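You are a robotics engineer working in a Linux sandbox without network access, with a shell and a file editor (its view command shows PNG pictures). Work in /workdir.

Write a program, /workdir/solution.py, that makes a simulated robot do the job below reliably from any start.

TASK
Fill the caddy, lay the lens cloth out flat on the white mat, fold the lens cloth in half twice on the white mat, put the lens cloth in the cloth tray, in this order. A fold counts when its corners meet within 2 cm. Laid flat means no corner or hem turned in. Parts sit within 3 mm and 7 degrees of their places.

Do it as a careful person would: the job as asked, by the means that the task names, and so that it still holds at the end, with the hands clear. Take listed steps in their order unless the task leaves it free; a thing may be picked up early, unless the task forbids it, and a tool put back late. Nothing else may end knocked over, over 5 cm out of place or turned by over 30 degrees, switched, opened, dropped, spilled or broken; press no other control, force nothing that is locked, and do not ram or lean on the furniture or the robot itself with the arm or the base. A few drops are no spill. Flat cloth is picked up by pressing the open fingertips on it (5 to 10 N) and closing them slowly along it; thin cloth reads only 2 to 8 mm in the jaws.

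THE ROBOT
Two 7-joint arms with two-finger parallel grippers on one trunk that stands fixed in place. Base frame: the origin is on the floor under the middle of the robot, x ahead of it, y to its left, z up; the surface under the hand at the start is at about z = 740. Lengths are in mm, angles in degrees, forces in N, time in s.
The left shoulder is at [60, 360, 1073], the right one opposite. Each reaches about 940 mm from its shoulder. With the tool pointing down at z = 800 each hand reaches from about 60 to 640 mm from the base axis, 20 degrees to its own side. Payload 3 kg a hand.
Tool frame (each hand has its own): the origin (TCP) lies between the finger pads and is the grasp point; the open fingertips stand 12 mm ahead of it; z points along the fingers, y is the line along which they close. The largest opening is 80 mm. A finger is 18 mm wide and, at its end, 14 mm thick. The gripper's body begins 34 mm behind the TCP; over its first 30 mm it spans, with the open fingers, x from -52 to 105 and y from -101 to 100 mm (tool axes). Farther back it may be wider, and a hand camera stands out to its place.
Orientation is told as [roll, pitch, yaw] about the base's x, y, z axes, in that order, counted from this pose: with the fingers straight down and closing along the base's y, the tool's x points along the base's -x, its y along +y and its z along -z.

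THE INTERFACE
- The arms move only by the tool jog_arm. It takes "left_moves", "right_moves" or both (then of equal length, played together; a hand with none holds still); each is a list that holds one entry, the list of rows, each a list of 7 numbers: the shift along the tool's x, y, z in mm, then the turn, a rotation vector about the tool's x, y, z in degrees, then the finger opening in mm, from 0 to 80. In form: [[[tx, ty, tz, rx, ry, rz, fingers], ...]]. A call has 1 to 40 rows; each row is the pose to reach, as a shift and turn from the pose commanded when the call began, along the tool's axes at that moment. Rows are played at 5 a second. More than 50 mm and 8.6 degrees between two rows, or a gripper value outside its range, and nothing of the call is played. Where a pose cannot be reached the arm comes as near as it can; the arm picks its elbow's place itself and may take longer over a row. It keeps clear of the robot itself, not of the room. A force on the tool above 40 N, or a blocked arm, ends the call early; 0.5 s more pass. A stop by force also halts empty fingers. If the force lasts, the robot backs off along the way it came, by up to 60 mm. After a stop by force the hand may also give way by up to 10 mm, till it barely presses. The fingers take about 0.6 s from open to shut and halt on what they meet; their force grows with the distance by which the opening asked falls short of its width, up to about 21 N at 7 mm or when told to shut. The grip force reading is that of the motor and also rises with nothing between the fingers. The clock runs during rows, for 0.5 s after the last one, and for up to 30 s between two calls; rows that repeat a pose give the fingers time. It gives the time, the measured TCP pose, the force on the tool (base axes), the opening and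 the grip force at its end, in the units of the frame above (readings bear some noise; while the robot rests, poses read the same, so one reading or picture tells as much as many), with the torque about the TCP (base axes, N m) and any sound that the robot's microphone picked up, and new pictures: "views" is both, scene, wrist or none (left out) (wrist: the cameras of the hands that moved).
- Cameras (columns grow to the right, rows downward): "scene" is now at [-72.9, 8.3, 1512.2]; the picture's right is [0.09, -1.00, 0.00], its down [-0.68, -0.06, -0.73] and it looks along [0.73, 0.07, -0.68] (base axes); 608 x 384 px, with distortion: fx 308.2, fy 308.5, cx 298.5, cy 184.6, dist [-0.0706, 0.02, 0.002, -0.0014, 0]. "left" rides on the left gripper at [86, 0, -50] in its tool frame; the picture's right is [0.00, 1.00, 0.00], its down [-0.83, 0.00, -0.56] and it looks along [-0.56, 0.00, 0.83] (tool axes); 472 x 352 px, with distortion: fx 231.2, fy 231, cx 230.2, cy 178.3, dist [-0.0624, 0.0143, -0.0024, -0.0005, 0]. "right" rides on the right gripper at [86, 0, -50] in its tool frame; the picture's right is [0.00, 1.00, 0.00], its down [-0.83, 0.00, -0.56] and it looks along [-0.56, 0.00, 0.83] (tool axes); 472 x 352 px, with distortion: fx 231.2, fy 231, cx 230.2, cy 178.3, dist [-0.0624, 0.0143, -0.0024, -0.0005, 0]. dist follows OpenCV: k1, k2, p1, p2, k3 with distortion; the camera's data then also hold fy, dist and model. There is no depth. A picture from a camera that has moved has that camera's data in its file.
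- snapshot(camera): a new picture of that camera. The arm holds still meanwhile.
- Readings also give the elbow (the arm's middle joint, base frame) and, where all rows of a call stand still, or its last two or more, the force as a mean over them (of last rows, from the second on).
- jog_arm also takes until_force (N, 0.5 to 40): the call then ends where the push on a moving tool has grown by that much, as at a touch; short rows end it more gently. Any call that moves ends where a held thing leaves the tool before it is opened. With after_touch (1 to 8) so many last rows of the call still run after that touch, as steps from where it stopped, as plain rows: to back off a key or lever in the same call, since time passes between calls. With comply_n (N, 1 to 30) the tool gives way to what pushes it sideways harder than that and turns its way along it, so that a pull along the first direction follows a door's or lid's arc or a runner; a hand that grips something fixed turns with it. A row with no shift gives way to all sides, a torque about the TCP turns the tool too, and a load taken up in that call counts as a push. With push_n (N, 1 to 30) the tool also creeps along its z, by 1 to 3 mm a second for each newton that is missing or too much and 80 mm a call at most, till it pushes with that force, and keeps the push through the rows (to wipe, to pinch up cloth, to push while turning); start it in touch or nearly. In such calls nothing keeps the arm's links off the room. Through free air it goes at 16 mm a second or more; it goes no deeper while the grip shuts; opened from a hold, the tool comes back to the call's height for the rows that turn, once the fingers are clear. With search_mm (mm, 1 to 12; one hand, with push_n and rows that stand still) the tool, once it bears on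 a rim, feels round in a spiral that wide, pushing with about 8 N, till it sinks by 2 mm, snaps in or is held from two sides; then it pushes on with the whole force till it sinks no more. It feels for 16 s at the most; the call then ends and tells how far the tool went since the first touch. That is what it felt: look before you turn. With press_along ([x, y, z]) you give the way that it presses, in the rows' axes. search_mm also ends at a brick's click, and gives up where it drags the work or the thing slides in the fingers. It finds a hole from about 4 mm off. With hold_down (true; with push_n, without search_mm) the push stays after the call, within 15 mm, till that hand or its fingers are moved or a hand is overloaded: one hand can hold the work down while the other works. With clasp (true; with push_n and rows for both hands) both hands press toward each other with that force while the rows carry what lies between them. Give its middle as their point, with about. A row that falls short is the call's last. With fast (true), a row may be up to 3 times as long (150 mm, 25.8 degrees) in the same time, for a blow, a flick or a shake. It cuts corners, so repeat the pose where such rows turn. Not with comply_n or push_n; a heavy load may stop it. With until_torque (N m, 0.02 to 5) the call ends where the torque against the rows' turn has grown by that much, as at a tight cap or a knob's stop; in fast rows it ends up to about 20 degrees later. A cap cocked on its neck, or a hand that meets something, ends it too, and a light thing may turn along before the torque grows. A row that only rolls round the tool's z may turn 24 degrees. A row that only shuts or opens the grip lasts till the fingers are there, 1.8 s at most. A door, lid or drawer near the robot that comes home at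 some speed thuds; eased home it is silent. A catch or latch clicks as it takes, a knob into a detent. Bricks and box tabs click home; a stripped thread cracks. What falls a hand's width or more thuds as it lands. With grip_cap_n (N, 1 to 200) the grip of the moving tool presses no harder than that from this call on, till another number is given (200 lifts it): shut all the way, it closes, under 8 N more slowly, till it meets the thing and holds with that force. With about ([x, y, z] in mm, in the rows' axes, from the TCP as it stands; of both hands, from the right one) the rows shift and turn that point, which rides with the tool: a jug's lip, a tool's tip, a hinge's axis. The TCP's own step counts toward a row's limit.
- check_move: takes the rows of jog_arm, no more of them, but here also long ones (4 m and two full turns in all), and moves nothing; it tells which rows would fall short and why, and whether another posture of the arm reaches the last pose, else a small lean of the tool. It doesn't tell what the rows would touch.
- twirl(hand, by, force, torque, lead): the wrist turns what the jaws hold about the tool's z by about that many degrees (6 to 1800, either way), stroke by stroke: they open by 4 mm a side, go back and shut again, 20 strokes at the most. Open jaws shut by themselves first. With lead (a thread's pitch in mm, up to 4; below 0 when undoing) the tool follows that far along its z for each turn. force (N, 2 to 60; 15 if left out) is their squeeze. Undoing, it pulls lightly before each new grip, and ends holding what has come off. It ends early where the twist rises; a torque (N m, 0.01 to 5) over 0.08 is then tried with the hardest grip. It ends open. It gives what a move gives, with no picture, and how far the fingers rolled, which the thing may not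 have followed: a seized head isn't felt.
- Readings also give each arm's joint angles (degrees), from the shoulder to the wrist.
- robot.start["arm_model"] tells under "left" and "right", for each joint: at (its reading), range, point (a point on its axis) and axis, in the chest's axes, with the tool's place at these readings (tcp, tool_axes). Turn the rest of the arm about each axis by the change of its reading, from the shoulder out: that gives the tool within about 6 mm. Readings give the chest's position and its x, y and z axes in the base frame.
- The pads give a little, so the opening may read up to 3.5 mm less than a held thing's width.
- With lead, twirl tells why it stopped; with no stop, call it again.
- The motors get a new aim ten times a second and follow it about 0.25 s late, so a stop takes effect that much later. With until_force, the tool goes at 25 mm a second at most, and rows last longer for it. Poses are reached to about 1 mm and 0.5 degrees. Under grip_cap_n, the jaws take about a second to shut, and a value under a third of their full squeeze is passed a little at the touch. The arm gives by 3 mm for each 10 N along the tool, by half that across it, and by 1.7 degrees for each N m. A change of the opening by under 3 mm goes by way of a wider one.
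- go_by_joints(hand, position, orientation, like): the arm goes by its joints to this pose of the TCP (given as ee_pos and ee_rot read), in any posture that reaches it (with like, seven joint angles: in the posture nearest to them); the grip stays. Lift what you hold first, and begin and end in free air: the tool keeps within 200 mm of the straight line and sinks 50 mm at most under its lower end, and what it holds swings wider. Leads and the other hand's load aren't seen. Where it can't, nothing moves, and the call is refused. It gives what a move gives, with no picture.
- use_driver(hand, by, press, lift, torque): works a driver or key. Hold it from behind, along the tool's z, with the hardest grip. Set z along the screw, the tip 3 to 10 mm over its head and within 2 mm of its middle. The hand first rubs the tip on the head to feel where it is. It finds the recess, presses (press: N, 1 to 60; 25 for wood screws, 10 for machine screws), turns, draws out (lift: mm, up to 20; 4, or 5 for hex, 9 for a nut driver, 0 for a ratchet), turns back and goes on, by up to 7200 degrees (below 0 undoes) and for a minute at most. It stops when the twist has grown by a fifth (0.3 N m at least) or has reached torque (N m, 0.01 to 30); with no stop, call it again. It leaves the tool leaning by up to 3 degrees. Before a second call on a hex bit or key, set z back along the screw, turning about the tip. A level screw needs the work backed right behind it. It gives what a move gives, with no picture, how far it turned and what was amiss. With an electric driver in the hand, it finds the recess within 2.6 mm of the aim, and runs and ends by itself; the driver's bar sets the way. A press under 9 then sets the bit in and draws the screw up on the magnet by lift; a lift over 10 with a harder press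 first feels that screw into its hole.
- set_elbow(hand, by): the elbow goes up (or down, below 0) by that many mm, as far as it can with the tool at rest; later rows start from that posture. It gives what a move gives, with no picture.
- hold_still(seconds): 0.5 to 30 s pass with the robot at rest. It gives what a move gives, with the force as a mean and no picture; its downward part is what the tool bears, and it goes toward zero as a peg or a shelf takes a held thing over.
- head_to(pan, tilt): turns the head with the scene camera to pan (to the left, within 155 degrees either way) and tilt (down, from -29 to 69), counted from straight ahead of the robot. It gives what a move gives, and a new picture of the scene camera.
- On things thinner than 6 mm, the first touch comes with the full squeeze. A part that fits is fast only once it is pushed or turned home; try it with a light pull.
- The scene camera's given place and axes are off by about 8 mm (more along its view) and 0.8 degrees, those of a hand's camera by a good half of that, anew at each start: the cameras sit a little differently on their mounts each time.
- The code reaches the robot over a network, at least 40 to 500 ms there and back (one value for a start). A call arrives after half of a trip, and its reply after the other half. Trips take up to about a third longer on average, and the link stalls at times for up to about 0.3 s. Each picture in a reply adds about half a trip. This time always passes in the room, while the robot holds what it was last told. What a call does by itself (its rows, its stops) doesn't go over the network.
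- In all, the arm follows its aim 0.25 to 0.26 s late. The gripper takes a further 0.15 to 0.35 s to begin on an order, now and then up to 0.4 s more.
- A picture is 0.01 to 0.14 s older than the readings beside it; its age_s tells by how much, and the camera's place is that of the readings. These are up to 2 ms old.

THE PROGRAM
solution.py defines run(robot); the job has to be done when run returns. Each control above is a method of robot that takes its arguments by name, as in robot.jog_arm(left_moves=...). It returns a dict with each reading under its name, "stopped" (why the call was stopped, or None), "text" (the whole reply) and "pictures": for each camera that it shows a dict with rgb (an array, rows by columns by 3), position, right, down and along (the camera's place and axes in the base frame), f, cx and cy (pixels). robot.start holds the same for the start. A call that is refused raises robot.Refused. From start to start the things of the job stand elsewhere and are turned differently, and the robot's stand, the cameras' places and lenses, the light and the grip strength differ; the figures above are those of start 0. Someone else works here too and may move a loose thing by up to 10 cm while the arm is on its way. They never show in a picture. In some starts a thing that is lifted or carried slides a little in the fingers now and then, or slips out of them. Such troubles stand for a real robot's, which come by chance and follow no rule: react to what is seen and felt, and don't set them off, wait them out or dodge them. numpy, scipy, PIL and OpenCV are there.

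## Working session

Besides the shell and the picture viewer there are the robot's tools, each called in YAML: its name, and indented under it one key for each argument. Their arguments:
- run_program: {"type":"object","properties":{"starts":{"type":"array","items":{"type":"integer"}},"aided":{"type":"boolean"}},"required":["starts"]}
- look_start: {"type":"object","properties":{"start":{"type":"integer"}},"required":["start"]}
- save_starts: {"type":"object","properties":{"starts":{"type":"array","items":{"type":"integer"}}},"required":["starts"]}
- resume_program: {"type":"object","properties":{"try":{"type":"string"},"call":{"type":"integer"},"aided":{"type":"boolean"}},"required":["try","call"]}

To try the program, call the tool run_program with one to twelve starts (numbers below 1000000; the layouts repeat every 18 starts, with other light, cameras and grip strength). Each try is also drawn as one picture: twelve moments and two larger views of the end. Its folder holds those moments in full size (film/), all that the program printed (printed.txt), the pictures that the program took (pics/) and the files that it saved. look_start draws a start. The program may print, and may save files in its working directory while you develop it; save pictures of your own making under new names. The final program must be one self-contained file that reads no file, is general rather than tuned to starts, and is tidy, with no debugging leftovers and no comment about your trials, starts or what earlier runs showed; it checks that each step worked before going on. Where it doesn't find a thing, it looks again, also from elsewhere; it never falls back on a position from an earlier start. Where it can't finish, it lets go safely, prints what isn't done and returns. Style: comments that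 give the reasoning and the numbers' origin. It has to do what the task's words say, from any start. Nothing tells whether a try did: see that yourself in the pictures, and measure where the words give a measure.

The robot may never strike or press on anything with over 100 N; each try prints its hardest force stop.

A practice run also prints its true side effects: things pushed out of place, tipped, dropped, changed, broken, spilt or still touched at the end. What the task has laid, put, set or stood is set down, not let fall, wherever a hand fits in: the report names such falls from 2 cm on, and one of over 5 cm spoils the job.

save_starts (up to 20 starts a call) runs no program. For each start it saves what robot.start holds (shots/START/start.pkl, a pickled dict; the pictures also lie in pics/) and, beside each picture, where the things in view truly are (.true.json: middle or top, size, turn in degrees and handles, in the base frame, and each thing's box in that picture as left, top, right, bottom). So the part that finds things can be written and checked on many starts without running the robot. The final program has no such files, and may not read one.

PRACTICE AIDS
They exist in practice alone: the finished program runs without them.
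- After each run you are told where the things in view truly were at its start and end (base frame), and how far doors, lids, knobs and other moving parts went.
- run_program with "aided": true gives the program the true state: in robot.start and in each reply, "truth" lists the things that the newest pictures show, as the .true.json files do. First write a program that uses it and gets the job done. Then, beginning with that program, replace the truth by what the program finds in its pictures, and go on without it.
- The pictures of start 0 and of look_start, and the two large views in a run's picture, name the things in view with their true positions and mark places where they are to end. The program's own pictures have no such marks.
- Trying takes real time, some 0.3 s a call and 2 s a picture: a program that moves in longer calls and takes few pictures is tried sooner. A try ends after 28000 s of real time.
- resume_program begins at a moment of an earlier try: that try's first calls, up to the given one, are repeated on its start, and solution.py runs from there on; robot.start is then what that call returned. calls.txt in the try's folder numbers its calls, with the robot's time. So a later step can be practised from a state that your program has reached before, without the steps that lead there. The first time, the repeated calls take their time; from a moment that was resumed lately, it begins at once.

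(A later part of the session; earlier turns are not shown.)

```bash
cd /workdir; cat dev/mk.sh dev/cl.py dev/b2.py dev/c2.py dev/full.py src/99_main.py src/50_bench.py; cat dev/fl.py
```

```text
#!/bin/bash
cd /workdir; cat $(ls src/*.py | grep -v 99_) dev/dbg.py dev/log.py "$@" > solution.py; python3 -c "import py_compile;py_compile.compile('solution.py',doraise=True)" && python3 -m pyflakes solution.py 2>/dev/null | head

# ---- cloth experiment helpers
def tc(truth):
    t=truth_of({'truth':truth},'lens cloth')
    if not t: return ''
    c=np.array(t['own_corners'],float); d=cdist(c,c)
    return f"TRUE {[[int(x) for x in q[:2]] for q in c]} sides {[int(d[i,i-1]) for i in range(4)]} max {d.max():.0f} top {t['top_z']:.0f} open {t['lies_open']}"
def desc(s,tag=''):
    if not s.found: return log(tag,'no shape')
    log(f'[{_CLOCK[0]:.0f}s c{_CLOCK[1]}] {tag} shot {len(_SHOTS)-1} a{s.share:.3f} at',s.middle.round().astype(int).tolist(),f't{s.turn:.0f}',s.size.round().astype(int).tolist(),f'blunt {s.blunt():.0f} hems {2*(s.hem(1) is not None)+(s.hem(-1) is not None)}','' if s.whole else 'PART',tc(_SHOTS[-1]['truth']))
_fi=Handling.find
def _fi2(self,near):
    s=_fi(self,near); desc(s,'SEE'); return s
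Handling.find=_fi2
_ht=hanging_tip
def hanging_tip(views,top):
    r=_ht(views,top)
    t=truth_of({'truth':views[-1].truth},'lens cloth'); log(f'  tip shot {len(_SHOTS)-1}',r and r[0].round().astype(int).tolist(),t and [int(x) for x in min(t['own_corners'],key=lambda c:c[2])])
    return r
_ca=Handling.carry
def _ca2(self,ways,**k):
    _ca(self,ways,**k)
    for h,w in ways.items():
        g=w[-1][0] if isinstance(w[-1],tuple) else w[-1]; e=self.arms.measured(h)-g
        if np.abs(e).max()>9: log(f'   c{_CLOCK[1]} off',h,g.round().astype(int).tolist(),e.round().astype(int).tolist(),[int(a) for a in self.arms.reply[h+'_joint angles']])
Handling.carry=_ca2
_pi=Handling.pinch
def _pi2(self,takes,*a,**k):
    try: _pi(self,takes,*a,**k)
    finally: log(f'  c{_CLOCK[1]} pinch',*[f'{h[0]} {self.arms.measured(h).round().astype(int).tolist()} w{self.arms.width(h)}' for h in takes])
Handling.pinch=_pi2
def _mark(cls,*names):
    for n in names:
        def mk(f,n=n):
            def g(self,*a,**k):
                log(f'  > {n} c{_CLOCK[1]}')
                try: return f(self,*a,**k)
                except Mishap as e: log(f'  MISHAP c{_CLOCK[1]} in {n}:',e,[self.arms.width(h) for h in HANDS]); raise
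            return g
        setattr(cls,n,mk(getattr(cls,n)))
_mark(Spreading,'gather','hold_diagonal','hold_neighbours','take_lowest','take_hem','lay_toward','lay_away','slide'); _mark(Folding,'fold_first','fold_second','stow','slide_tray')
trace(Spreading,'stretch')
def begin(robot):
    if 'left_ee_pos' not in robot.start: robot.start=robot.hold_still(seconds=.5)
    global _T0; _T0=time.time()
    return Bench(Spy(robot))
def corners_log(b,tag,ang=90,hand='right'):
    v=b.look(hand); t=truth_of({'truth':v.truth},'lens cloth')
    if not t: log(tag,'no truth'); return
    c=np.array(t['own_corners'],float); l=turned(c[:,:2]-c[:,:2].mean(0),-ang)
    log(tag,'shot',v.shot,'along',l[:,0].round().astype(int).tolist(),'across',l[:,1].round().astype(int).tolist(),'z',c[:,2].astype(int).tolist(),'max',round(cdist(c,c).max()),'top',t['top_z'],'at',c[:,:2].mean(0).round())

_ft=Folding.find_tray
def _ft2(self,*a):
    t=_ft(self,*a); q=truth_of({'truth':_SHOTS[-1]['truth']},'clean tray') or {}; log(f'  c{_CLOCK[1]} tray shot {len(_SHOTS)-1}',t.middle.round().tolist(),t.turn,'TRUE',{k:v for k,v in q.items() if k in ('top','middle','turn','turned_deg','turn_deg','yaw')}); return t
Folding.find_tray=_ft2

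def four(b,tag,hand=None,ang=0):
    v=b.look(hand or 'scene'); t=truth_of({'truth':v.truth},'lens cloth')
    if not t: return log(tag,'no truth')
    c=np.array(t['own_corners'],float); l=turned(c-c.mean(0),-ang)
    log(f'FOUR {tag} #{v.shot} c{_CLOCK[1]} x',l[:,0].round().astype(int).tolist(),'y',l[:,1].round().astype(int).tolist(),'z',(c[:,2]-742).astype(int).tolist(),'max',round(cdist(c,c).max()),'top',t['top_z'])

_CAP[0]=1620
def ab(b,tag,full=False,cam='scene'):
    v=b.look(cam); t=truth_of({'truth':v.truth},'lens cloth')
    if not t: return log('AB',tag,'no truth')
    c=np.array(t['own_corners'],float)
    log(f'AB {tag} #{v.shot} c{_CLOCK[1]} {_CLOCK[0]:.0f}s x',c[:,0].astype(int).tolist(),'y',c[:,1].astype(int).tolist(),'z',(c[:,2]-742).astype(int).tolist(),'max',round(cdist(c,c).max()),'h',int(t['top_z']-742),*[f"{h[0]} w{b.arms.width(h)}" for h in HANDS if full])
_oc=open_corner
def open_corner(view,corner,facing,z):
    r=_oc(view,corner,facing,z); t=truth_of({'truth':view.truth},'lens cloth')
    if t and r:
        c=np.array(t['own_corners'],float); l=turned(c[:,:2]-corner,45-facing)
        log(f'TOP shot {view.shot} c{_CLOCK[1]} corner {corner.round(1).tolist()} facing {facing:.1f} ground {z-3} i{c[:,2].argmax()} x',l[:,0].round().astype(int).tolist(),'y',l[:,1].round().astype(int).tolist(),'z',(c[:,2]-z+3).astype(int).tolist(),'max',round(cdist(c,c).max()),'est',round(cdist([r[0]],r[1]).max()),round(cdist(r[1],r[1]).max()))
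    return r
def uneven(arms,h):
    p=arms.aim[h]; tip,across=TIP*axes(p)[:,2],unit(axes(p)[:2,1])
    return (np.cross(tip,arms.force(h))/1000-arms.torque(h))[:2]@left_of(across)
_pu=Handling.push; _U=[]
def _pu2(self,h,*a):
    _pu(self,h,*a); _U.append(f'{uneven(self.arms,h):+.2f}')
Handling.push=_pu2
_pe=Handling.press_evenly
def _pe2(self,h,*a):
    _U.clear(); _pe(self,h,*a); log('  EVEN',h,*_U,'F',self.arms.force(h)[2])
Handling.press_evenly=_pe2
_cs=Handling.close_slowly
def _cs2(self,hands,o,**k):
    if not k and o[0]==16: self.bench.look(self.near_hand); self.bench.look(OTHER[self.near_hand]); ab(self.bench,'at24')
    if not k: log('  BEFORE',*[f'{h[0]} {uneven(self.arms,h):+.2f} F{self.arms.force(h)[2]}' for h in hands],f'{_CLOCK[0]:.0f}s')
    _cs(self,hands,o,**k)
Handling.close_slowly=_cs2
_lr=Folding.lay_ridge; _IN=[False]
def _lr2(self,*a):
    ab(self.bench,'pinched',True); _IN[0]=True
    try: _lr(self,*a)
    finally: _IN[0]=False
    log(f'  laid {_CLOCK[0]:.0f}s')
Folding.lay_ridge=_lr2
_tg=Handling.together
def _tg2(self,*a,**k):
    _tg(self,*a,**k)
    if _IN[0] and self.holding and k.get('turn')==4 and len(a)>1: ab(self.bench,'down',True)
Handling.together=_tg2

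_le=layer_edges
def layer_edges(*a):
    r=_le(*a); log('edges',r.round(1).tolist()); return r
def run(robot):
    b=begin(robot)
    try:
        b.survey(); Filling(b).run(); log('filled',f'c{_CLOCK[1]} {_CLOCK[0]:.0f}s real {time.time()-_T0:.0f}')
        keep(dict(obstacles=b.obstacles,tray=(b.tray.middle,b.tray.turn)),'bench')
        Folding(b).run(); log(f'DONE c{_CLOCK[1]} {_CLOCK[0]:.0f}s')
        b.park(*HANDS)
    except (Trouble,Mishap,robot.Refused) as e: log('TROUBLE',e); print('TROUBLE',e); b.look('left'); b.look('right'); b.look('scene')
    finally: save_all(b); log('real',round(time.time()-_T0))


def run(robot):
    bench, undone = Bench(robot), "filling the caddy, and all work on the lens cloth"
    try:
        bench.survey()
        Filling(bench).run()
        undone = "laying out, folding and stowing the lens cloth"
        Folding(bench).run()
    except (Trouble, robot.Refused) as trouble:
        print(f"Not done: {undone} ({trouble}).")
    bench.park(*HANDS)

# ------------------------------------------------------------------------------------------ the bench

class Bench:
    """What all steps share: the arms, the cameras, the mat and the tray."""

    def __init__(self, robot):
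        self.robot, self.arms = robot, Arms(robot)
        self.mounts = {name: np.zeros(6) for name in (*HANDS, "scene")}
        self.whites = {name: np.full(3, 200.0) for name in self.mounts}
        self.mat, self.tray, self.first_views = None, None, []
        self.obstacles = np.zeros((0, 3))       # points on the filled caddy

    def look(self, name):
        picture = self.robot.snapshot(camera=name)["pictures"][name]
        hand = (self.arms.measured(name), self.arms.width(name)) if name in HANDS else ()
        return View(name, picture, self.mounts, self.whites, *hand)

    def rest_pose(self, hand):
        """Beside the table's front corner, where the arm hides nothing from the head."""
        return pose((400, 650 * SIDE[hand]), 1050)

    def park(self, *hands):
        self.arms.move({h: [at_height(self.arms.aim[h], max(self.arms.aim[h][2], 950)), self.rest_pose(h)]
                        for h in hands})

    def ground(self, xy):
        return MAT_TOP if self.mat.beyond(xy) < 0 else TABLE

    def survey(self):
        """Finds the mat, and learns from it where the cameras truly sit and how they show white."""
        self.arms.move({h: [(self.rest_pose(h), 80)] for h in HANDS})
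        for head in (None, (0, 43), (30, 43), (-30, 43)):
            if head:
                self.robot.head_to(pan=head[0], tilt=head[1])
            scene = self.look("scene")
            from_head = find_mat([scene])
            if from_head is None:
                continue
            views = [scene] + self.mat_views(from_head)
            from_hands = find_mat(views[1:])
            if from_hands is not None:
                for name in self.whites:
                    self.whites[name] = mat_white([v for v in views if v.name == name], from_hands)
                self.mat = calibrate(views, {"scene": from_head, "left": from_hands, "right": from_hands})
                self.tray = find_tray(views)
                if self.mat is not None and self.tray is not None:
                    self.first_views = views
                    return
            self.park(*HANDS)
        raise Trouble("the white mat and the tray were not found")

    def mat_views(self, mat):
        """Each hand looks at the mat from its side and from the front; the left, which needs the finest aim for
        the caddy, looks across it the other way too."""
        def over(hand, ahead, aside, z, yaw):
            return within_reach(hand, pose(mat.middle + [ahead, aside * SIDE[hand]], z, yaw * SIDE[hand]))

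        views = []
        for place in ((-80, 190, 970, -90), (-140, 220, 1000, 0)):
            self.arms.move({h: [over(h, *place)] for h in HANDS}, rest=4)
            views += [self.look(h) for h in HANDS]
        across = over("left", -50, 40, 960, 75 + azimuth(outward("left", mat.middle)))
        self.arms.move({"left": [across], "right": [self.rest_pose("right")]}, rest=4)
        return views + [self.look("left")]

import sys,re,glob
for f in sorted(glob.glob(f'/workdir/runs/{sys.argv[1]}*/log.txt')):
    print('==',f.split('/')[-2]); on=False; out=[]
    for l in open(f):
        l=l.strip()
        if '> fold_first' in l: on=True
        if '> gather' in l or '> take_hem' in l:
            if on: out.append(l)
            on=False
        if 'MISHAP' in l or (on and re.match(r'EVEN|BEFORE|AB (pinched|down)|\[.*SEE|TOP|edges|>|.*!!',l)):
            l=l.replace(', ',',').replace('edges ','e').replace(' hems 3','').replace(' hems 0','').replace('left','l').replace('right','r'); l=re.sub(r' sides.*max',' max',l); l=re.sub(r' top.*|corner.*ground \S+| c\d+(?=\])| shot(?= \d)','',l)
            out.append(l[:150])
    print('\n'.join(out))
```

```bash
cd /workdir; cat src/70_sheet.py; python3 dev/fl.py 096 | cut -c1-220 | head -150
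```

```text
# ------------------------------------------------------------------------------------ seeing the cloth

CLOTH_SIDE = 280.0      # as measured on the cloth lying flat
CLOTH_TOP = MAT_TOP + 2.0


class Shape:
    """The cloth's outline on the table, as one picture shows it.

    middle, turn and size are those of the smallest rectangle round it; size[0] runs ahead and size[1] across.
    """

    def __init__(self, view, z=CLOTH_TOP):
        self.grid = Grid((400, -800), (1080, 800), 2.0)
        shown = self.grid.of(view, view.mask("clear"), z) > 0.99
        yellow = self.grid.of(view, view.mask("yellow"), z) * shown
        labels, _ = ndimage.label(ndimage.binary_opening(ndimage.gaussian_filter(yellow, 0.7) > 0.5))
        self.mask = ndimage.binary_fill_holes(labels == 1 + np.argmax(np.bincount(labels.ravel(), minlength=2)[1:]))
        self.points = self.grid.xy[self.mask]
        self.share = len(self.points) * (self.grid.cell / CLOTH_SIDE) ** 2      # of the flat cloth's area
        self.found = self.share > 0.08
        if self.found:
            self.whole = shown[ndimage.binary_dilation(self.mask, iterations=2)].all()
            self.depth = ndimage.distance_transform_edt(self.mask) * self.grid.cell
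            rings, _ = cv2.findContours(self.mask.astype(np.uint8), cv2.RETR_EXTERNAL, cv2.CHAIN_APPROX_NONE)
            self.rim = self.grid.place(rings[0][:, 0, ::-1])
            self.turn = wrap(cv2.minAreaRect(self.rim.astype(np.float32))[2], 90)
            local = turned(self.rim, -self.turn)
            self.middle = turned((local.min(0) + local.max(0)) / 2, self.turn)
            self.size = np.ptp(local, axis=0) + self.grid.cell

    def at(self, ahead, left):
        return self.middle + turned([ahead, left], self.turn)

    def span(self, way, aside=0.0):
        """Where the outline begins and ends on a line along way that passes aside of the middle."""
        offsets = self.points - self.middle
        along = offsets[abs(offsets @ left_of(way) - aside) < 12] @ way
        return np.percentile(along, [0.5, 99.5]) + [-1, 1] if len(along) else np.zeros(2)

    def corner(self, out):
        """The outline's tip in this direction."""
        along = self.rim @ out
        tip = self.rim[along > along.max() - 8].mean(0)
        return tip + (along.max() - tip @ out) * out

    def blunt(self):
        """The most that a corner of the rectangle lacks, as the leg of the triangle that is cut off."""
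        local = turned(self.rim - self.middle, -self.turn)
        return self.size.sum() / 2 - min((local @ way).max() for way in ((1, 1), (1, -1), (-1, 1), (-1, -1)))

    def is_oblong(self, least, most, fill):
        return bool(np.all((least <= self.size) & (self.size <= most))
                    and self.share * CLOTH_SIDE ** 2 >= fill * self.size.prod())

    def margin(self, xy):
        """How far this point lies inside the outline."""
        return float(self.grid.value(self.depth, np.asarray(xy)[None])[0])

    def hem(self, ahead):
        """The far hem (ahead = 1) or the near one (-1): its left corner, its right one and the way out of the cloth.
        None unless it has about its full length, runs across the table and has no cloth lying far beyond it."""
        left, right = (self.corner(unit([ahead, side])) for side in (1, -1))
        out = ahead * left_of(unit(right - left))
        if 245 < dist(left, right) < 300 and ahead * out[0] > 0.9 and ((self.rim - left) @ out).max() < 35:
            return left, right, out
        return None


def hanging_tip(views, top):
    """The lowest point of the cloth that hangs from top, and the cloth's middle 20 above that; None if there is none.

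    Space that any picture shows to be free of yellow is carved away. What stays is close to the cloth round its
    lowest point, if one camera is about level with that.
    """
    cell = 3.0
    space = top[:3] + spread((150, cell), (150, cell))[:, None] @ np.eye(3)[:2] + np.outer(
        np.arange(-60, TABLE - top[2], -cell), [0, 0, 1])
    kept, shown = np.ones(space.shape[:2], bool), np.zeros(space.shape[:2])
    for view in views:
        pixels = view.pixels(space[kept])
        clear = sample(view.mask("clear"), pixels) > 0.99
        shown[kept] += clear
        kept[kept] = ~clear | (sample(ndimage.maximum_filter(view.mask("yellow"), 3), pixels) > 0.3)
    side = int(np.sqrt(len(space)))
    labels, _ = ndimage.label((kept & (shown == len(views))).reshape(side, side, -1), np.ones((3, 3, 3)))
    sizes = np.bincount(labels.ravel(), minlength=2)[1:]
    if sizes.max() < 60:
        return None
    cloth = space[labels.reshape(kept.shape) == 1 + sizes.argmax()]
    low = np.sort(cloth[:, 2])[3]
    tip = cloth[cloth[:, 2] <= low + cell].mean(0)
    slice_ = cloth[(abs(cloth[:, 2] - low - 20) < 7) & (np.linalg.norm(cloth - tip, axis=1) < 45)]
    return tip, slice_.mean(0) if len(slice_) else tip


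def layer_edges(view, point, out):
    """From a hand that hovers over the doubled cloth's edge: how far out from the point the lower layer ends, and
    the upper one, on either side between the fingers. The upper hem shows as a thin dark line; where there is
    none, it is the outline."""
    steps, found = np.arange(-40, 25, 0.5), []
    for side in (-1, 1):
        places = point + steps[:, None, None] * out + side * np.arange(12, 27)[:, None] * left_of(out)
        pixels = view.pixels(lifted(places, CLOTH_TOP))
        yellow, light = (sample(image, pixels).mean(1) for image in (view.mask("yellow"), view.rgb[..., :2].sum(-1)))
        outline = steps[yellow > 0.5].max(initial=steps[0])
        dips = (1 - light / ndimage.grey_closing(light, 11)) * (steps < outline - 3)
        found.append((outline, steps[dips.argmax()] if dips.max() > 0.07 else outline))
    return np.array(found).T


def open_corner(view, corner, facing, z):
    """From a hand outside the folded cloth's open corner, which points that way: the top layer's corner, and the
    outline's tips straight out and 25 degrees to either side. With the layers in line all these are one point.

    Each hem casts a thin shadow, and the innermost one along either side is the top layer's.
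    """
    steps = np.arange(-100, 30, 0.5)
    sides = np.array([heading(facing - 45), heading(facing + 45)])
    places = corner + np.stack(np.meshgrid(steps, steps, indexing="ij"), -1) @ sides
    pixels = view.pixels(lifted(places, z))
    cloth = ndimage.binary_opening(ndimage.binary_fill_holes(sample(view.mask("yellow"), pixels) > 0.5), iterations=3)
    if cloth.mean() < 0.2:
        return None
    tips = np.array([places[cloth][np.argmax(places[cloth] @ heading(facing + aside))] for aside in (0, -25, 25)])
    light, inner = sample(view.rgb[..., :2].sum(-1), pixels), ndimage.binary_erosion(cloth, iterations=3)
    # Lines are tried from 25 to 70 behind the corner, up to 45 inside it and turned by up to 11 degrees.
    run = np.flatnonzero((-70 < steps) & (steps < -25))
    offsets, slopes = np.arange(-45, 15, 0.5), np.linspace(-0.2, 0.2, 21)
    across = np.round((offsets[:, None, None] + slopes[:, None] * (steps[run] + 50) - steps[0]) * 2).astype(int)
    lines = []
    for image, whole, within in ((light, cloth, inner), (light.T, cloth.T, inner.T)):
        # Going inward over a hem, the light rises by 4 % within 2 mm; over a wrinkle it changes more gently.
        image = ndimage.gaussian_filter1d(image, 4, axis=1)
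        hems = np.where(within, np.roll(image, 4, axis=0) > 1.04 * image, whole)
        shares = ndimage.maximum_filter1d(hems, 9, axis=0)[across, run].mean(-1)
        first = np.argmax(shares.max(1) >= min(0.8, shares.max()))
        band = shares[first:first + 10]
        i, k = np.argwhere(band >= band.max() - 0.02).T
        slope = slopes[k].mean()
        lines.append((offsets[first + i].mean() + 50 * slope, slope))
    (a, a_slope), (b, b_slope) = lines
    return corner + np.linalg.solve([[1, -a_slope], [-b_slope, 1]], [a, b]) @ sides, tips
== 096_start36
> fold_first c173
EVEN r -0.00 F 6.9
EVEN l -0.11 +0.13 +0.01 F 7.4
BEFORE l +0.01 F7.4 r +0.01 F7.7 459s
AB pinched #48 c184 465s x [615,608,845,846] y [223,-55,-60,215] z [6,2,1,13] max 365 h 18 l w2.1 r w1.9
AB down #49 c189 476s x [725,724,723,720] y [223,-55,-54,219] z [1,1,2,14] max 278 h 27 l w2.1 r w1.9
[487s] SEE 50 a0.478 at [657,84] t0 [140,278] blunt 12  TRUE [[725,223],[724,-55],[723,-54],[720,219]] max 278
> fold_second c193
e[[-0.5,-1.0],[-0.5,-1.0]]
e[[2.5,2.5],[2.5,2.5]]
EVEN l -0.06 -0.07 +0.04 F 7.3
e[[2.0,2.5],[-15.0,-15.0]]
EVEN l +0.14 -0.06 -0.07 -0.09 +0.15 -0.04 F 7.5
BEFORE l -0.04 F7.5 r -0.05 F3.5 534s
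BEFORE l -0.02 F7.1 r -0.05 F2.8 540s
AB pinched #57 c225 546s x [728,730,724,711] y [205,-37,-35,201] z [1,1,2,14] max 242 h 24 l w3.1 r w1.7
AB down #58 c230 558s x [728,696,688,715] y [203,195,186,203] z [1,1,1,12] max 43 h 30 l w3.0 r w1.7
[577s] SEE 59 a0.261 at [656,125] t2 [150,159] blunt 26  TRUE [[728,201],[696,194],[690,184],[720,196]] max 42
> gather c235
== 096_start37
MISHAP c125 in hold_neighbours: the cloth is not in the fingers [2.0,0.0]
MISHAP c140 in take_lowest: the cloth is not in the fingers [79.8,0.7]
MISHAP c140 in hold_diagonal: the cloth is not in the fingers [79.8,0.7]
MISHAP c151 in take_lowest: the cloth is not in the fingers [79.8,0.0]
MISHAP c151 in hold_diagonal: the cloth is not in the fingers [79.8,0.0]
MISHAP c161 in take_lowest: the cloth is not in the fingers [79.8,0.0]
MISHAP c161 in hold_diagonal: the cloth is not in the fingers [79.8,0.0]
MISHAP c171 in take_lowest: the cloth is not in the fingers [79.8,0.0]
MISHAP c171 in hold_diagonal: the cloth is not in the fingers [79.8,0.0]
MISHAP c181 in take_lowest: the cloth is not in the fingers [79.8,0.3]
MISHAP c181 in hold_diagonal: the cloth is not in the fingers [79.8,0.3]
MISHAP c191 in take_lowest: the cloth is not in the fingers [79.8,0.0]
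MISHAP c191 in hold_diagonal: the cloth is not in the fingers [79.8,0.0]
MISHAP c203 in take_lowest: the cloth is not in the fingers [79.8,0.9]
MISHAP c203 in hold_diagonal: the cloth is not in the fingers [79.8,0.9]
MISHAP c213 in take_lowest: the cloth is not in the fingers [79.8,0.0]
MISHAP c213 in hold_diagonal: the cloth is not in the fingers [79.8,0.0]
MISHAP c223 in take_lowest: the cloth is not in the fingers [79.8,0.0]
MISHAP c223 in hold_diagonal: the cloth is not in the fingers [79.8,0.0]
MISHAP c233 in take_lowest: the cloth is not in the fingers [79.8,0.3]
MISHAP c233 in hold_diagonal: the cloth is not in the fingers [79.8,0.3]
MISHAP c245 in take_lowest: the cloth is not in the fingers [79.8,0.3]
MISHAP c245 in hold_diagonal: the cloth is not in the fingers [79.8,0.3]
== 096_start39
> fold_first c206
EVEN r +0.02 F 7.5
EVEN l -0.06 F 7.0
BEFORE l -0.06 F7.0 r +0.03 F5.3 438s
[444s] !! jog_arm stopped: stopped in row 13 (l hand): the held thing l the tool; the commanded pose is now the measured one
AB pinched #60 c216 445s x [612,617,853,846] y [43,321,317,40] z [1,1,1,1] max 365 h 18 l w2.0 r w2.0
AB down #61 c221 455s x [723,724,725,723] y [43,320,320,46] z [1,2,3,1] max 277 h 28 l w2.0 r w2.0
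[464s] SEE 62 a0.479 at [657,182] t0 [140,278] blunt 10  TRUE [[723,43],[724,320],[725,320],[723,46]] max 277
> fold_second c225
e[[1.0,0.5],[1.0,0.5]]
e[[5.0,4.5],[5.0,4.5]]
EVEN l -0.06 +0.08 +0.10 -0.11 -0.04 F 6.4
e[[4.0,3.5],[-14.0,-14.5]]
EVEN l +0.05 F 7.0
BEFORE l +0.05 F7.0 r +0.03 F1.3 499s
BEFORE l +0.05 F5.9 r +0.02 F-0.2 503s
BEFORE r +0.02 F5.3 516s
AB pinched #69 c259 522s x [723,720,702,711] y [60,303,299,62] z [1,5,2,2] max 243 h 37 l w3.6 r w1.9
AB down #70 c264 533s x [720,717,693,718] y [303,308,304,297] z [2,7,4,1] max 27 h 34 l w3.5 r w1.9
[545s] SEE 71 a0.239 at [654,232] t3 [140,145] blunt 35  TRUE [[719,303],[715,306],[698,300],[717,297]] max 21
TOP 72 c271  i1 x [2,-2,-19,0] y [-1,2,-3,-7] z [2,7,3,1] max 21 est 20 3
TOP 73 c280  i1 x [2,-1,-3,0] y [-1,2,-4,-7] z [2,7,5,1] max 11 est 6 3
> stow c280
> slide_tray c282
[590s] SEE 76 a0.236 at [653,232] t2 [141,146] blunt 38  TRUE [[719,303],[716,306],[714,299],[717,297]] max 11
[619s] SEE 77 a0.220 at [655,-116] t-30 [142,143] blunt 27  TRUE [[634,-22],[624,-30],[636,-31],[639,-23]] max 17
TOP 78 c304  i1 x [3,-9,-4,4] y [1,5,-6,-4] z [1,6,5,1] max 17 est 8 2
> slide_tray c306
== 096_start41
> fold_first c185
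EVEN r +0.12 +0.09 -0.16 +0.08 +0.06 F 6.8
EVEN l +0.02 F 8.9
BEFORE l +0.02 F8.9 r +0.12 F7.1 454s
AB pinched #52 c198 460s x [839,605,611,846] y [40,43,321,311] z [1,1,1,1] max 362 h 20 l w2.0 r w2.2
AB down #53 c203 471s x [722,726,724,725] y [48,45,322,318] z [2,1,1,2] max 277 h 28 l w2.0 r w2.2
[481s] SEE 54 a0.475 at [661,183] t0 [140,280] blunt 16  TRUE [[722,48],[726,45],[724,322],[725,318]] max 277
> fold_second c207
e[[2.5,2.5],[2.5,2.5]]
e[[0.0,0.5],[0.0,0.5]]
EVEN l -0.13 +0.16 +0.07 -0.18 -0.03 F 7.5
e[[-1.0,-2.0],[-16.5,-14.5]]
EVEN l +0.06 +0.05 F 7.4
BEFORE l +0.05 F7.4 r -0.01 F-0.3 520s
BEFORE l -0.04 F5.4 r +0.01 F0.4 527s
BEFORE r -0.05 F5.2 542s
AB pinched #61 c241 548s x [719,734,729,711] y [66,64,301,297] z [2,1,1,2] max 237 h 38 l w2.6 r w1.9
AB down #62 c246 560s x [703,710,726,716] y [290,300,304,300] z [1,1,1,3] max 27 h 32 l w2.7 r w1.9
[574s] SEE 63 a0.240 at [661,230] t3 [137,149] blunt 21  TRUE [[703,290],[711,300],[726,303],[719,294]] max 26
TOP 64 c253  i3 x [-19,-10,5,-3] y [-9,0,2,-6] z [1,1,1,3] max 26 est 9 2
> stow c253
> slide_tray c255
[609s] SEE 67 a0.241 at [661,229] t2 [137,149] blunt 25  TRUE [[703,290],[711,300],[726,303],[719,294]] max 26
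[639s] SEE 68 a0.236 at [662,-120] t-32 [150,150] blunt 34  TRUE [[642,-37],[635,-37],[646,-20],[653,-36]] max 20
TOP 69 c277  i3 x [-12,-16,5,-5] y [-5,1,1,-14] z [1,1,1,4] max 20 est 14 3
> slide_tray c279
== 096_start42

== 096_start45
> fold_first c187
EVEN r +0.12 +0.15 -0.13 -0.04 F 9.4
EVEN l -0.15 +0.09 +0.09 -0.15 +0.06 +0.10 -0.11 F 7.5
BEFORE l -0.11 F7.5 r -0.06 F9.3 454s
[459s] !! jog_arm stopped: stopped in row 10 (l hand): the held thing l the tool; the commanded pose is now the measured one
AB pinched #52 c206 463s x [615,610,852,856] y [321,44,38,316] z [1,1,1,1] max 369 h 18 l w1.9 r w2.1
AB down #53 c211 474s x [723,724,725,725] y [323,47,45,323] z [3,1,2,4] max 278 h 27 l w1.9 r w2.1
[483s] SEE 54 a0.478 at [657,184] t0 [140,278] blunt 10  TRUE [[723,323],[725,47],[725,45],[725,323]] max 278
> fold_second c215
e[[-1.0,-1.0],[-1.0,-1.0]]
e[[0.5,1.0],[0.5,1.0]]
EVEN l -0.05 F 6.2
e[[0.0,0.0],[-15.5,-17.5]]
EVEN l -0.00 F 8.3
BEFORE l -0.00 F8.3 r +0.06 F3.2 517s
BEFORE l -0.02 F4.1 r -0.08 F2.5 524s
AB pinched #61 c241 530s x [735,720,707,731] y [305,66,64,303] z [5,1,2,5] max 243 h 31 l w2.8 r w1.7
AB down #62 c246 541s x [737,705,698,730] y [305,301,294,305] z [5,2,1,5] max 41 h 29 l w2.9 r w1.6
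[554s] SEE 63 a0.242 at [663,236] t-4 [144,157] blunt 28  TRUE [[740,303],[706,301],[699,291],[734,302]] max 43
> gather c251
== 096_start46

== 096_start48
MISHAP c177 in hold_neighbours: the cloth is not in the fingers [0.0,1.4]
> fold_first c272
EVEN r +0.04 F 8.1
EVEN l -0.08 -0.09 +0.10 -0.01 F 7.9
BEFORE l -0.01 F7.9 r +0.06 F6.9 609s
AB pinched #73 c284 615s x [848,611,616,855] y [-62,-58,221,215] z [1,1,1,1] max 366 h 17 l w1.8 r w2.2
AB down #74 c289 624s x [727,727,701,726] y [-54,-44,228,223] z [2,1,1,1] max 283 h 26 l w1.8 r w2.2
[633s] SEE 75 a0.457 at [655,88] t2 [139,277] blunt 17  TRUE [[725,-48],[726,-44],[700,228],[712,228]] max 277
> fold_second c293
e[[9.0,10.0],[9.0,10.0]]
e[[1.0,1.0],[1.0,1.0]]
EVEN l -0.03 F 7.2
e[[-4.5,-7.0],[-15.0,-17.0]]
EVEN l -0.09 +0.03 F 4.4
e[[-4.0,-6.5],[-19.5,-21.0]]
== 096_start49

== 096_start51
> fold_first c178
EVEN r +0.01 F 7.7
EVEN l +0.11 -0.07 +0.00 F 6.0
BEFORE l +0.00 F6.0 r +0.02 F7.8 399s
AB pinched #48 c189 406s x [619,614,851,855] y [-58,221,226,-51] z [1,1,1,1] max 367 h 18 l w2.0 r w1.8
AB down #49 c194 416s x [723,723,723,723] y [-58,220,221,-55] z [1,1,2,2] max 279 h 27 l w2.0 r w1.8
```

```bash
cd /workdir; grep -ln "obstacles" dev/*.py; grep -h "filled c" runs/096*/log.txt; grep -n "obstacles" src/60_caddy.py dev/*.py | cut -c1-250 | head -20; cat dev/log.py | head -70; python3 dev/fl.py 096 | cut -c1-220 | tail -n +151
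```

```text
dev/full.py
dev/restore.py
dev/rs.py
dev/t_fit.py
dev/t_hem.py
dev/t_plan.py
dev/t_reach.py
dev/t_reach2.py
dev/t_reach3.py
filled c84 184s real 233
filled c84 186s real 239
filled c117 201s real 275
filled c84 167s real 227
filled c165 380s real 490
filled c84 160s real 224
filled c128 230s real 321
filled c84 149s real 202
filled c127 254s real 338
filled c89 161s real 231
filled c84 151s real 216
filled c88 168s real 227
src/60_caddy.py:93:        self.bench.obstacles = self.obstacles(None)
src/60_caddy.py:237:    def obstacles(self, part):
src/60_caddy.py:241:    def worth(self, p, opening, obstacles):
src/60_caddy.py:243:        near = obstacles[np.linalg.norm(obstacles[:, :2] - p[:2], axis=1) < 190]
src/60_caddy.py:256:        part, obstacles = self.parts[index], self.obstacles(self.parts[index])
src/60_caddy.py:261:            return max(((self.worth(p, opening, obstacles) - 0.01 * abs(p[3] - near_yaw), p) for p in poses),
src/60_caddy.py:281:        obstacles, radius = self.obstacles(part), np.linalg.norm(part.points[:, :2], axis=1).max()
src/60_caddy.py:288:            tall = obstacles[obstacles[:, 2] > foot - 17, :2]
src/60_caddy.py:289:            gaps = np.array([(hand_gap(p, self.width, obstacles),
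src/60_caddy.py:297:        obstacles = self.obstacles(part)
src/60_caddy.py:299:        return max((p for xy in spots for p in poses_at(xy)), key=lambda p: self.worth(p, 80, obstacles)
src/60_caddy.py:300:                   + min(np.linalg.norm(obstacles[:, :2] - p[:2], axis=1).min(), 130) / 10)
src/60_caddy.py:384:            worths = np.array([self.worth(p, opening, self.obstacles(part)) for p in poses])
src/60_caddy.py:467:        obstacles, (place, part_axes) = self.obstacles(part), grip.placed(level)
src/60_caddy.py:469:        tall = obstacles[obstacles[:, 2] > Caddy.RIM + 5]
src/60_caddy.py:478:            return self.worth(p, self.width, obstacles) + min(beside, 10) + 1.5 * homeward + 8 * across
dev/full.py:5:        keep(dict(obstacles=b.obstacles,tray=(b.tray.middle,b.tray.turn)),'bench')
dev/restore.py:17:    b.obstacles=np.concatenate([c.skin()]+[p.skin() for p in parts]); b.first_views=[b.look('scene')]
dev/rs.py:9:    b.obstacles=np.concatenate([c.skin()]+[p.skin() for p in parts]); b.first_views=[b.look('scene')]
dev/t_fit.py:7:    b=NS(arms=None,mat=Square((740,m),0,340),obstacles=None)

_LOG=open('log.txt','w')
def log(*a):
    print(*a,file=_LOG); _LOG.flush()
def fmt(v):
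    if isinstance(v,np.ndarray): return str(np.round(v,1).tolist()) if v.size<=12 else f'<{v.shape}>'
    if isinstance(v,(float,np.floating)): return f'{v:.2f}'
    if isinstance(v,(list,tuple)): return '('+', '.join(fmt(x) for x in v[:8])+')'
    if isinstance(v,dict): return '{'+', '.join(f'{k}:{fmt(x)}' for k,x in v.items())+'}'
    if hasattr(v,'name'): return str(v.name)
    return str(v)[:60]
_CLOCK=[0,0]; _CAP=[2700,1e9]; _JOINTS=open('joints.txt','w')
def trace(cls,*names):
    for n in names:
        def mk(f,n=n):
            def g(self,*a,**k):
                r=f(self,*a,**k); log(f'[{_CLOCK[0]:.0f}s c{_CLOCK[1]}] {n}{fmt(a)} -> {fmt(r)}'); return r
            return g
        setattr(cls,n,mk(getattr(cls,n)))
class Spy:
    def __init__(s,r): s._r=r; s.start=r.start; s.Refused=r.Refused; s.last=None
    def __getattr__(s,n):
        f=getattr(s._r,n)
        def g(**k):
            global _T0
            r=f(**k); _CLOCK[1]+=1; s.last=r
            if _CLOCK[1]==1: _T0=time.time()
            if isinstance(r,dict) and 'clock' in r:
                _CLOCK[0]=r['clock']
                if n!='snapshot': print(_CLOCK[1],round(r['clock']),n[:4],*[(np.round(r[h+'_ee_pos']).astype(int).tolist(),np.round(r[h+'_joint angles']).astype(int).tolist()) for h in HANDS],file=_JOINTS,flush=True)
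                if time.time()-_T0>_CAP[0] or r['clock']>_CAP[1]: _CAP[0]=_CAP[1]=1e9; raise Trouble('dev time cap')
                if r.get('stopped') and 'as much as was asked' not in str(r['stopped']) : log(f'[{r["clock"]:.0f}s c{_CLOCK[1]}] !! {n} stopped: {r["stopped"]}')
                if r.get('sound'): log('   sound',r['sound'])
            return r
        return g
_look=Bench.look; _SHOTS=[]
def _look2(self,name):
    v=_look(self,name); r=self.robot.last
    _SHOTS.append(dict(name=name,pic=r['pictures'][name],tool=v.tool,opening=v.opening,truth=r.get('truth'),clock=_CLOCK[0],call=_CLOCK[1]))
    v.shot=len(_SHOTS)-1; v.truth=r.get('truth'); return v
Bench.look=_look2
def save_all(bench):
    keep(dict(shots=_SHOTS,mounts=bench.mounts,whites=bench.whites,mat=bench.mat and (bench.mat.middle,bench.mat.turn,bench.mat.side)),'all')
[424s] SEE 50 a0.482 at [655,82] t0 [140,278] blunt 10  TRUE [[723,-58],[723,220],[723,221],[723,-55]] max 279
> fold_second c198
e[[0.0,-0.5],[0.0,-0.5]]
e[[2.5,3.0],[2.5,3.0]]
EVEN l -0.08 -0.12 -0.03 F 7.1
e[[1.5,2.0],[-16.5,-16.0]]
EVEN l +0.13 +0.05 F 6.7
BEFORE l +0.05 F6.7 r -0.04 F2.5 457s
BEFORE l +0.01 F5.5 r -0.01 F0.3 462s
BEFORE r +0.03 F7.1 475s
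AB pinched #57 c230 481s x [731,727,723,723] y [-38,203,199,-35] z [3,1,2,3] max 241 h 22 l w3.4 r w1.4
AB down #58 c235 492s x [737,726,724,729] y [203,209,207,195] z [1,2,4,1] max 14 h 29 l w3.7 r w1.4
[509s] SEE 59 a0.246 at [656,140] t-4 [151,142] blunt 22  TRUE [[737,201],[724,207],[723,204],[729,194]] max 15
TOP 60 c243  i2 x [5,-9,-9,-3] y [1,6,3,-6] z [1,3,4,1] max 15 est 15 2
TOP 61 c252  i1 x [5,-7,-2,-3] y [1,5,-1,-6] z [1,3,3,1] max 13 est 6 2
> stow c252
> slide_tray c254
[557s] SEE 64 a0.242 at [659,138] t-5 [143,143] blunt 17  TRUE [[737,201],[726,206],[730,199],[729,194]] max 13
[590s] SEE 65 a0.241 at [662,-217] t-34 [144,149] blunt 23  TRUE [[649,-119],[640,-128],[646,-130],[651,-122]] max 13
TOP 66 c277  i2 x [3,-9,-8,2] y [1,4,-2,-2] z [2,3,4,1] max 13 est 13 4
> slide_tray c279
== 096_start52
> fold_first c173
EVEN r +0.11 +0.07 +0.07 -0.21 +0.05 F 7.4
EVEN l -0.06 +0.12 -0.01 F 8.2
BEFORE l -0.01 F8.2 r +0.05 F7.3 404s
AB pinched #48 c188 410s x [617,617,852,850] y [-58,220,222,-52] z [1,1,1,1] max 366 h 18 l w2.2 r w1.9
AB down #49 c193 420s x [725,724,726,712] y [-57,221,222,-44] z [1,1,2,1] max 279 h 26 l w2.2 r w1.9
[429s] SEE 50 a0.483 at [657,83] t0 [140,280] blunt 10  TRUE [[725,-57],[724,221],[726,222],[712,-44]] max 279
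> fold_second c197
e[[0.0,-0.5],[0.0,-0.5]]
e[[1.5,1.5],[1.5,1.5]]
EVEN l -0.03 F 7.3
e[[1.0,0.5],[-16.5,-14.5]]
EVEN l +0.04 F 7.5
BEFORE l +0.04 F7.5 r -0.00 F0.0 460s
BEFORE l +0.11 F6.5 r +0.00 F-0.2 465s
BEFORE r +0.02 F5.4 474s
[480s] !! jog_arm stopped: stopped in row 13 (r hand): the held thing l the tool; the commanded pose is now the measured one
AB pinched #57 c227 482s x [728,734,729,710] y [-37,202,199,-30] z [3,1,2,2] max 239 h 29 l w2.8 r w1.5
AB down #58 c232 493s x [728,716,708,712] y [199,206,205,183] z [3,14,11,9] max 24 h 32 l w2.9 r w1.5
[507s] SEE 59 a0.252 at [651,128] t2 [153,146] blunt 34  TRUE [[725,197],[710,201],[705,198],[709,179]] max 25
> gather c237
== 096_start53
> fold_first c189
EVEN r +0.19 -0.17 +0.01 F 7.7
EVEN l -0.09 -0.07 +0.19 -0.03 F 7.5
BEFORE l -0.03 F7.5 r +0.06 F7.1 443s
AB pinched #52 c203 455s x [618,602,839,853] y [43,321,332,58] z [1,1,1,1] max 364 h 18 l w2.0 r w2.2
AB down #53 c208 466s x [723,726,726,724] y [43,321,321,48] z [1,1,2,1] max 278 h 27 l w2.0 r w2.2
[476s] SEE 54 a0.478 at [657,182] t0 [140,278] blunt 12  TRUE [[722,42],[726,321],[725,321],[724,48]] max 279
> fold_second c212
e[[0.5,0.0],[0.5,0.0]]
e[[3.0,3.5],[3.0,3.5]]
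EVEN l +0.02 F 7.0
e[[2.0,2.5],[-9.0,-8.5]]
EVEN l -0.12 -0.01 F 7.4
e[[2.0,2.5],[-12.0,-12.0]]
EVEN l +0.06 F 6.4
BEFORE l +0.06 F6.4 r +0.01 F2.9 517s
BEFORE l +0.08 F5.3 r -0.03 F1.3 523s
AB pinched #62 c244 532s x [724,730,725,714] y [62,304,301,62] z [1,1,2,2] max 243 h 22 l w3.3 r w2.3
AB down #63 c249 544s x [729,720,718,725] y [301,306,306,293] z [2,3,4,1] max 15 h 28 l w3.5 r w2.3
[557s] SEE 64 a0.241 at [654,235] t-1 [144,142] blunt 28  TRUE [[729,299],[721,304],[721,302],[725,291]] max 14
TOP 65 c256  i2 x [6,-2,-2,2] y [0,5,3,-8] z [2,3,4,1] max 14 est 8 10
> stow c256
> slide_tray c258
[597s] SEE 68 a0.242 at [655,235] t-2 [144,142] blunt 25  TRUE [[729,299],[721,304],[721,302],[725,291]] max 14
[627s] SEE 69 a0.244 at [654,-123] t-25 [145,146] blunt 23  TRUE [[621,-28],[612,-42],[615,-40],[627,-30]] max 19
TOP 70 c281  i0 x [1,-15,-12,2] y [3,5,3,-3] z [3,3,3,2] max 19 est 14 2
> slide_tray c283
```

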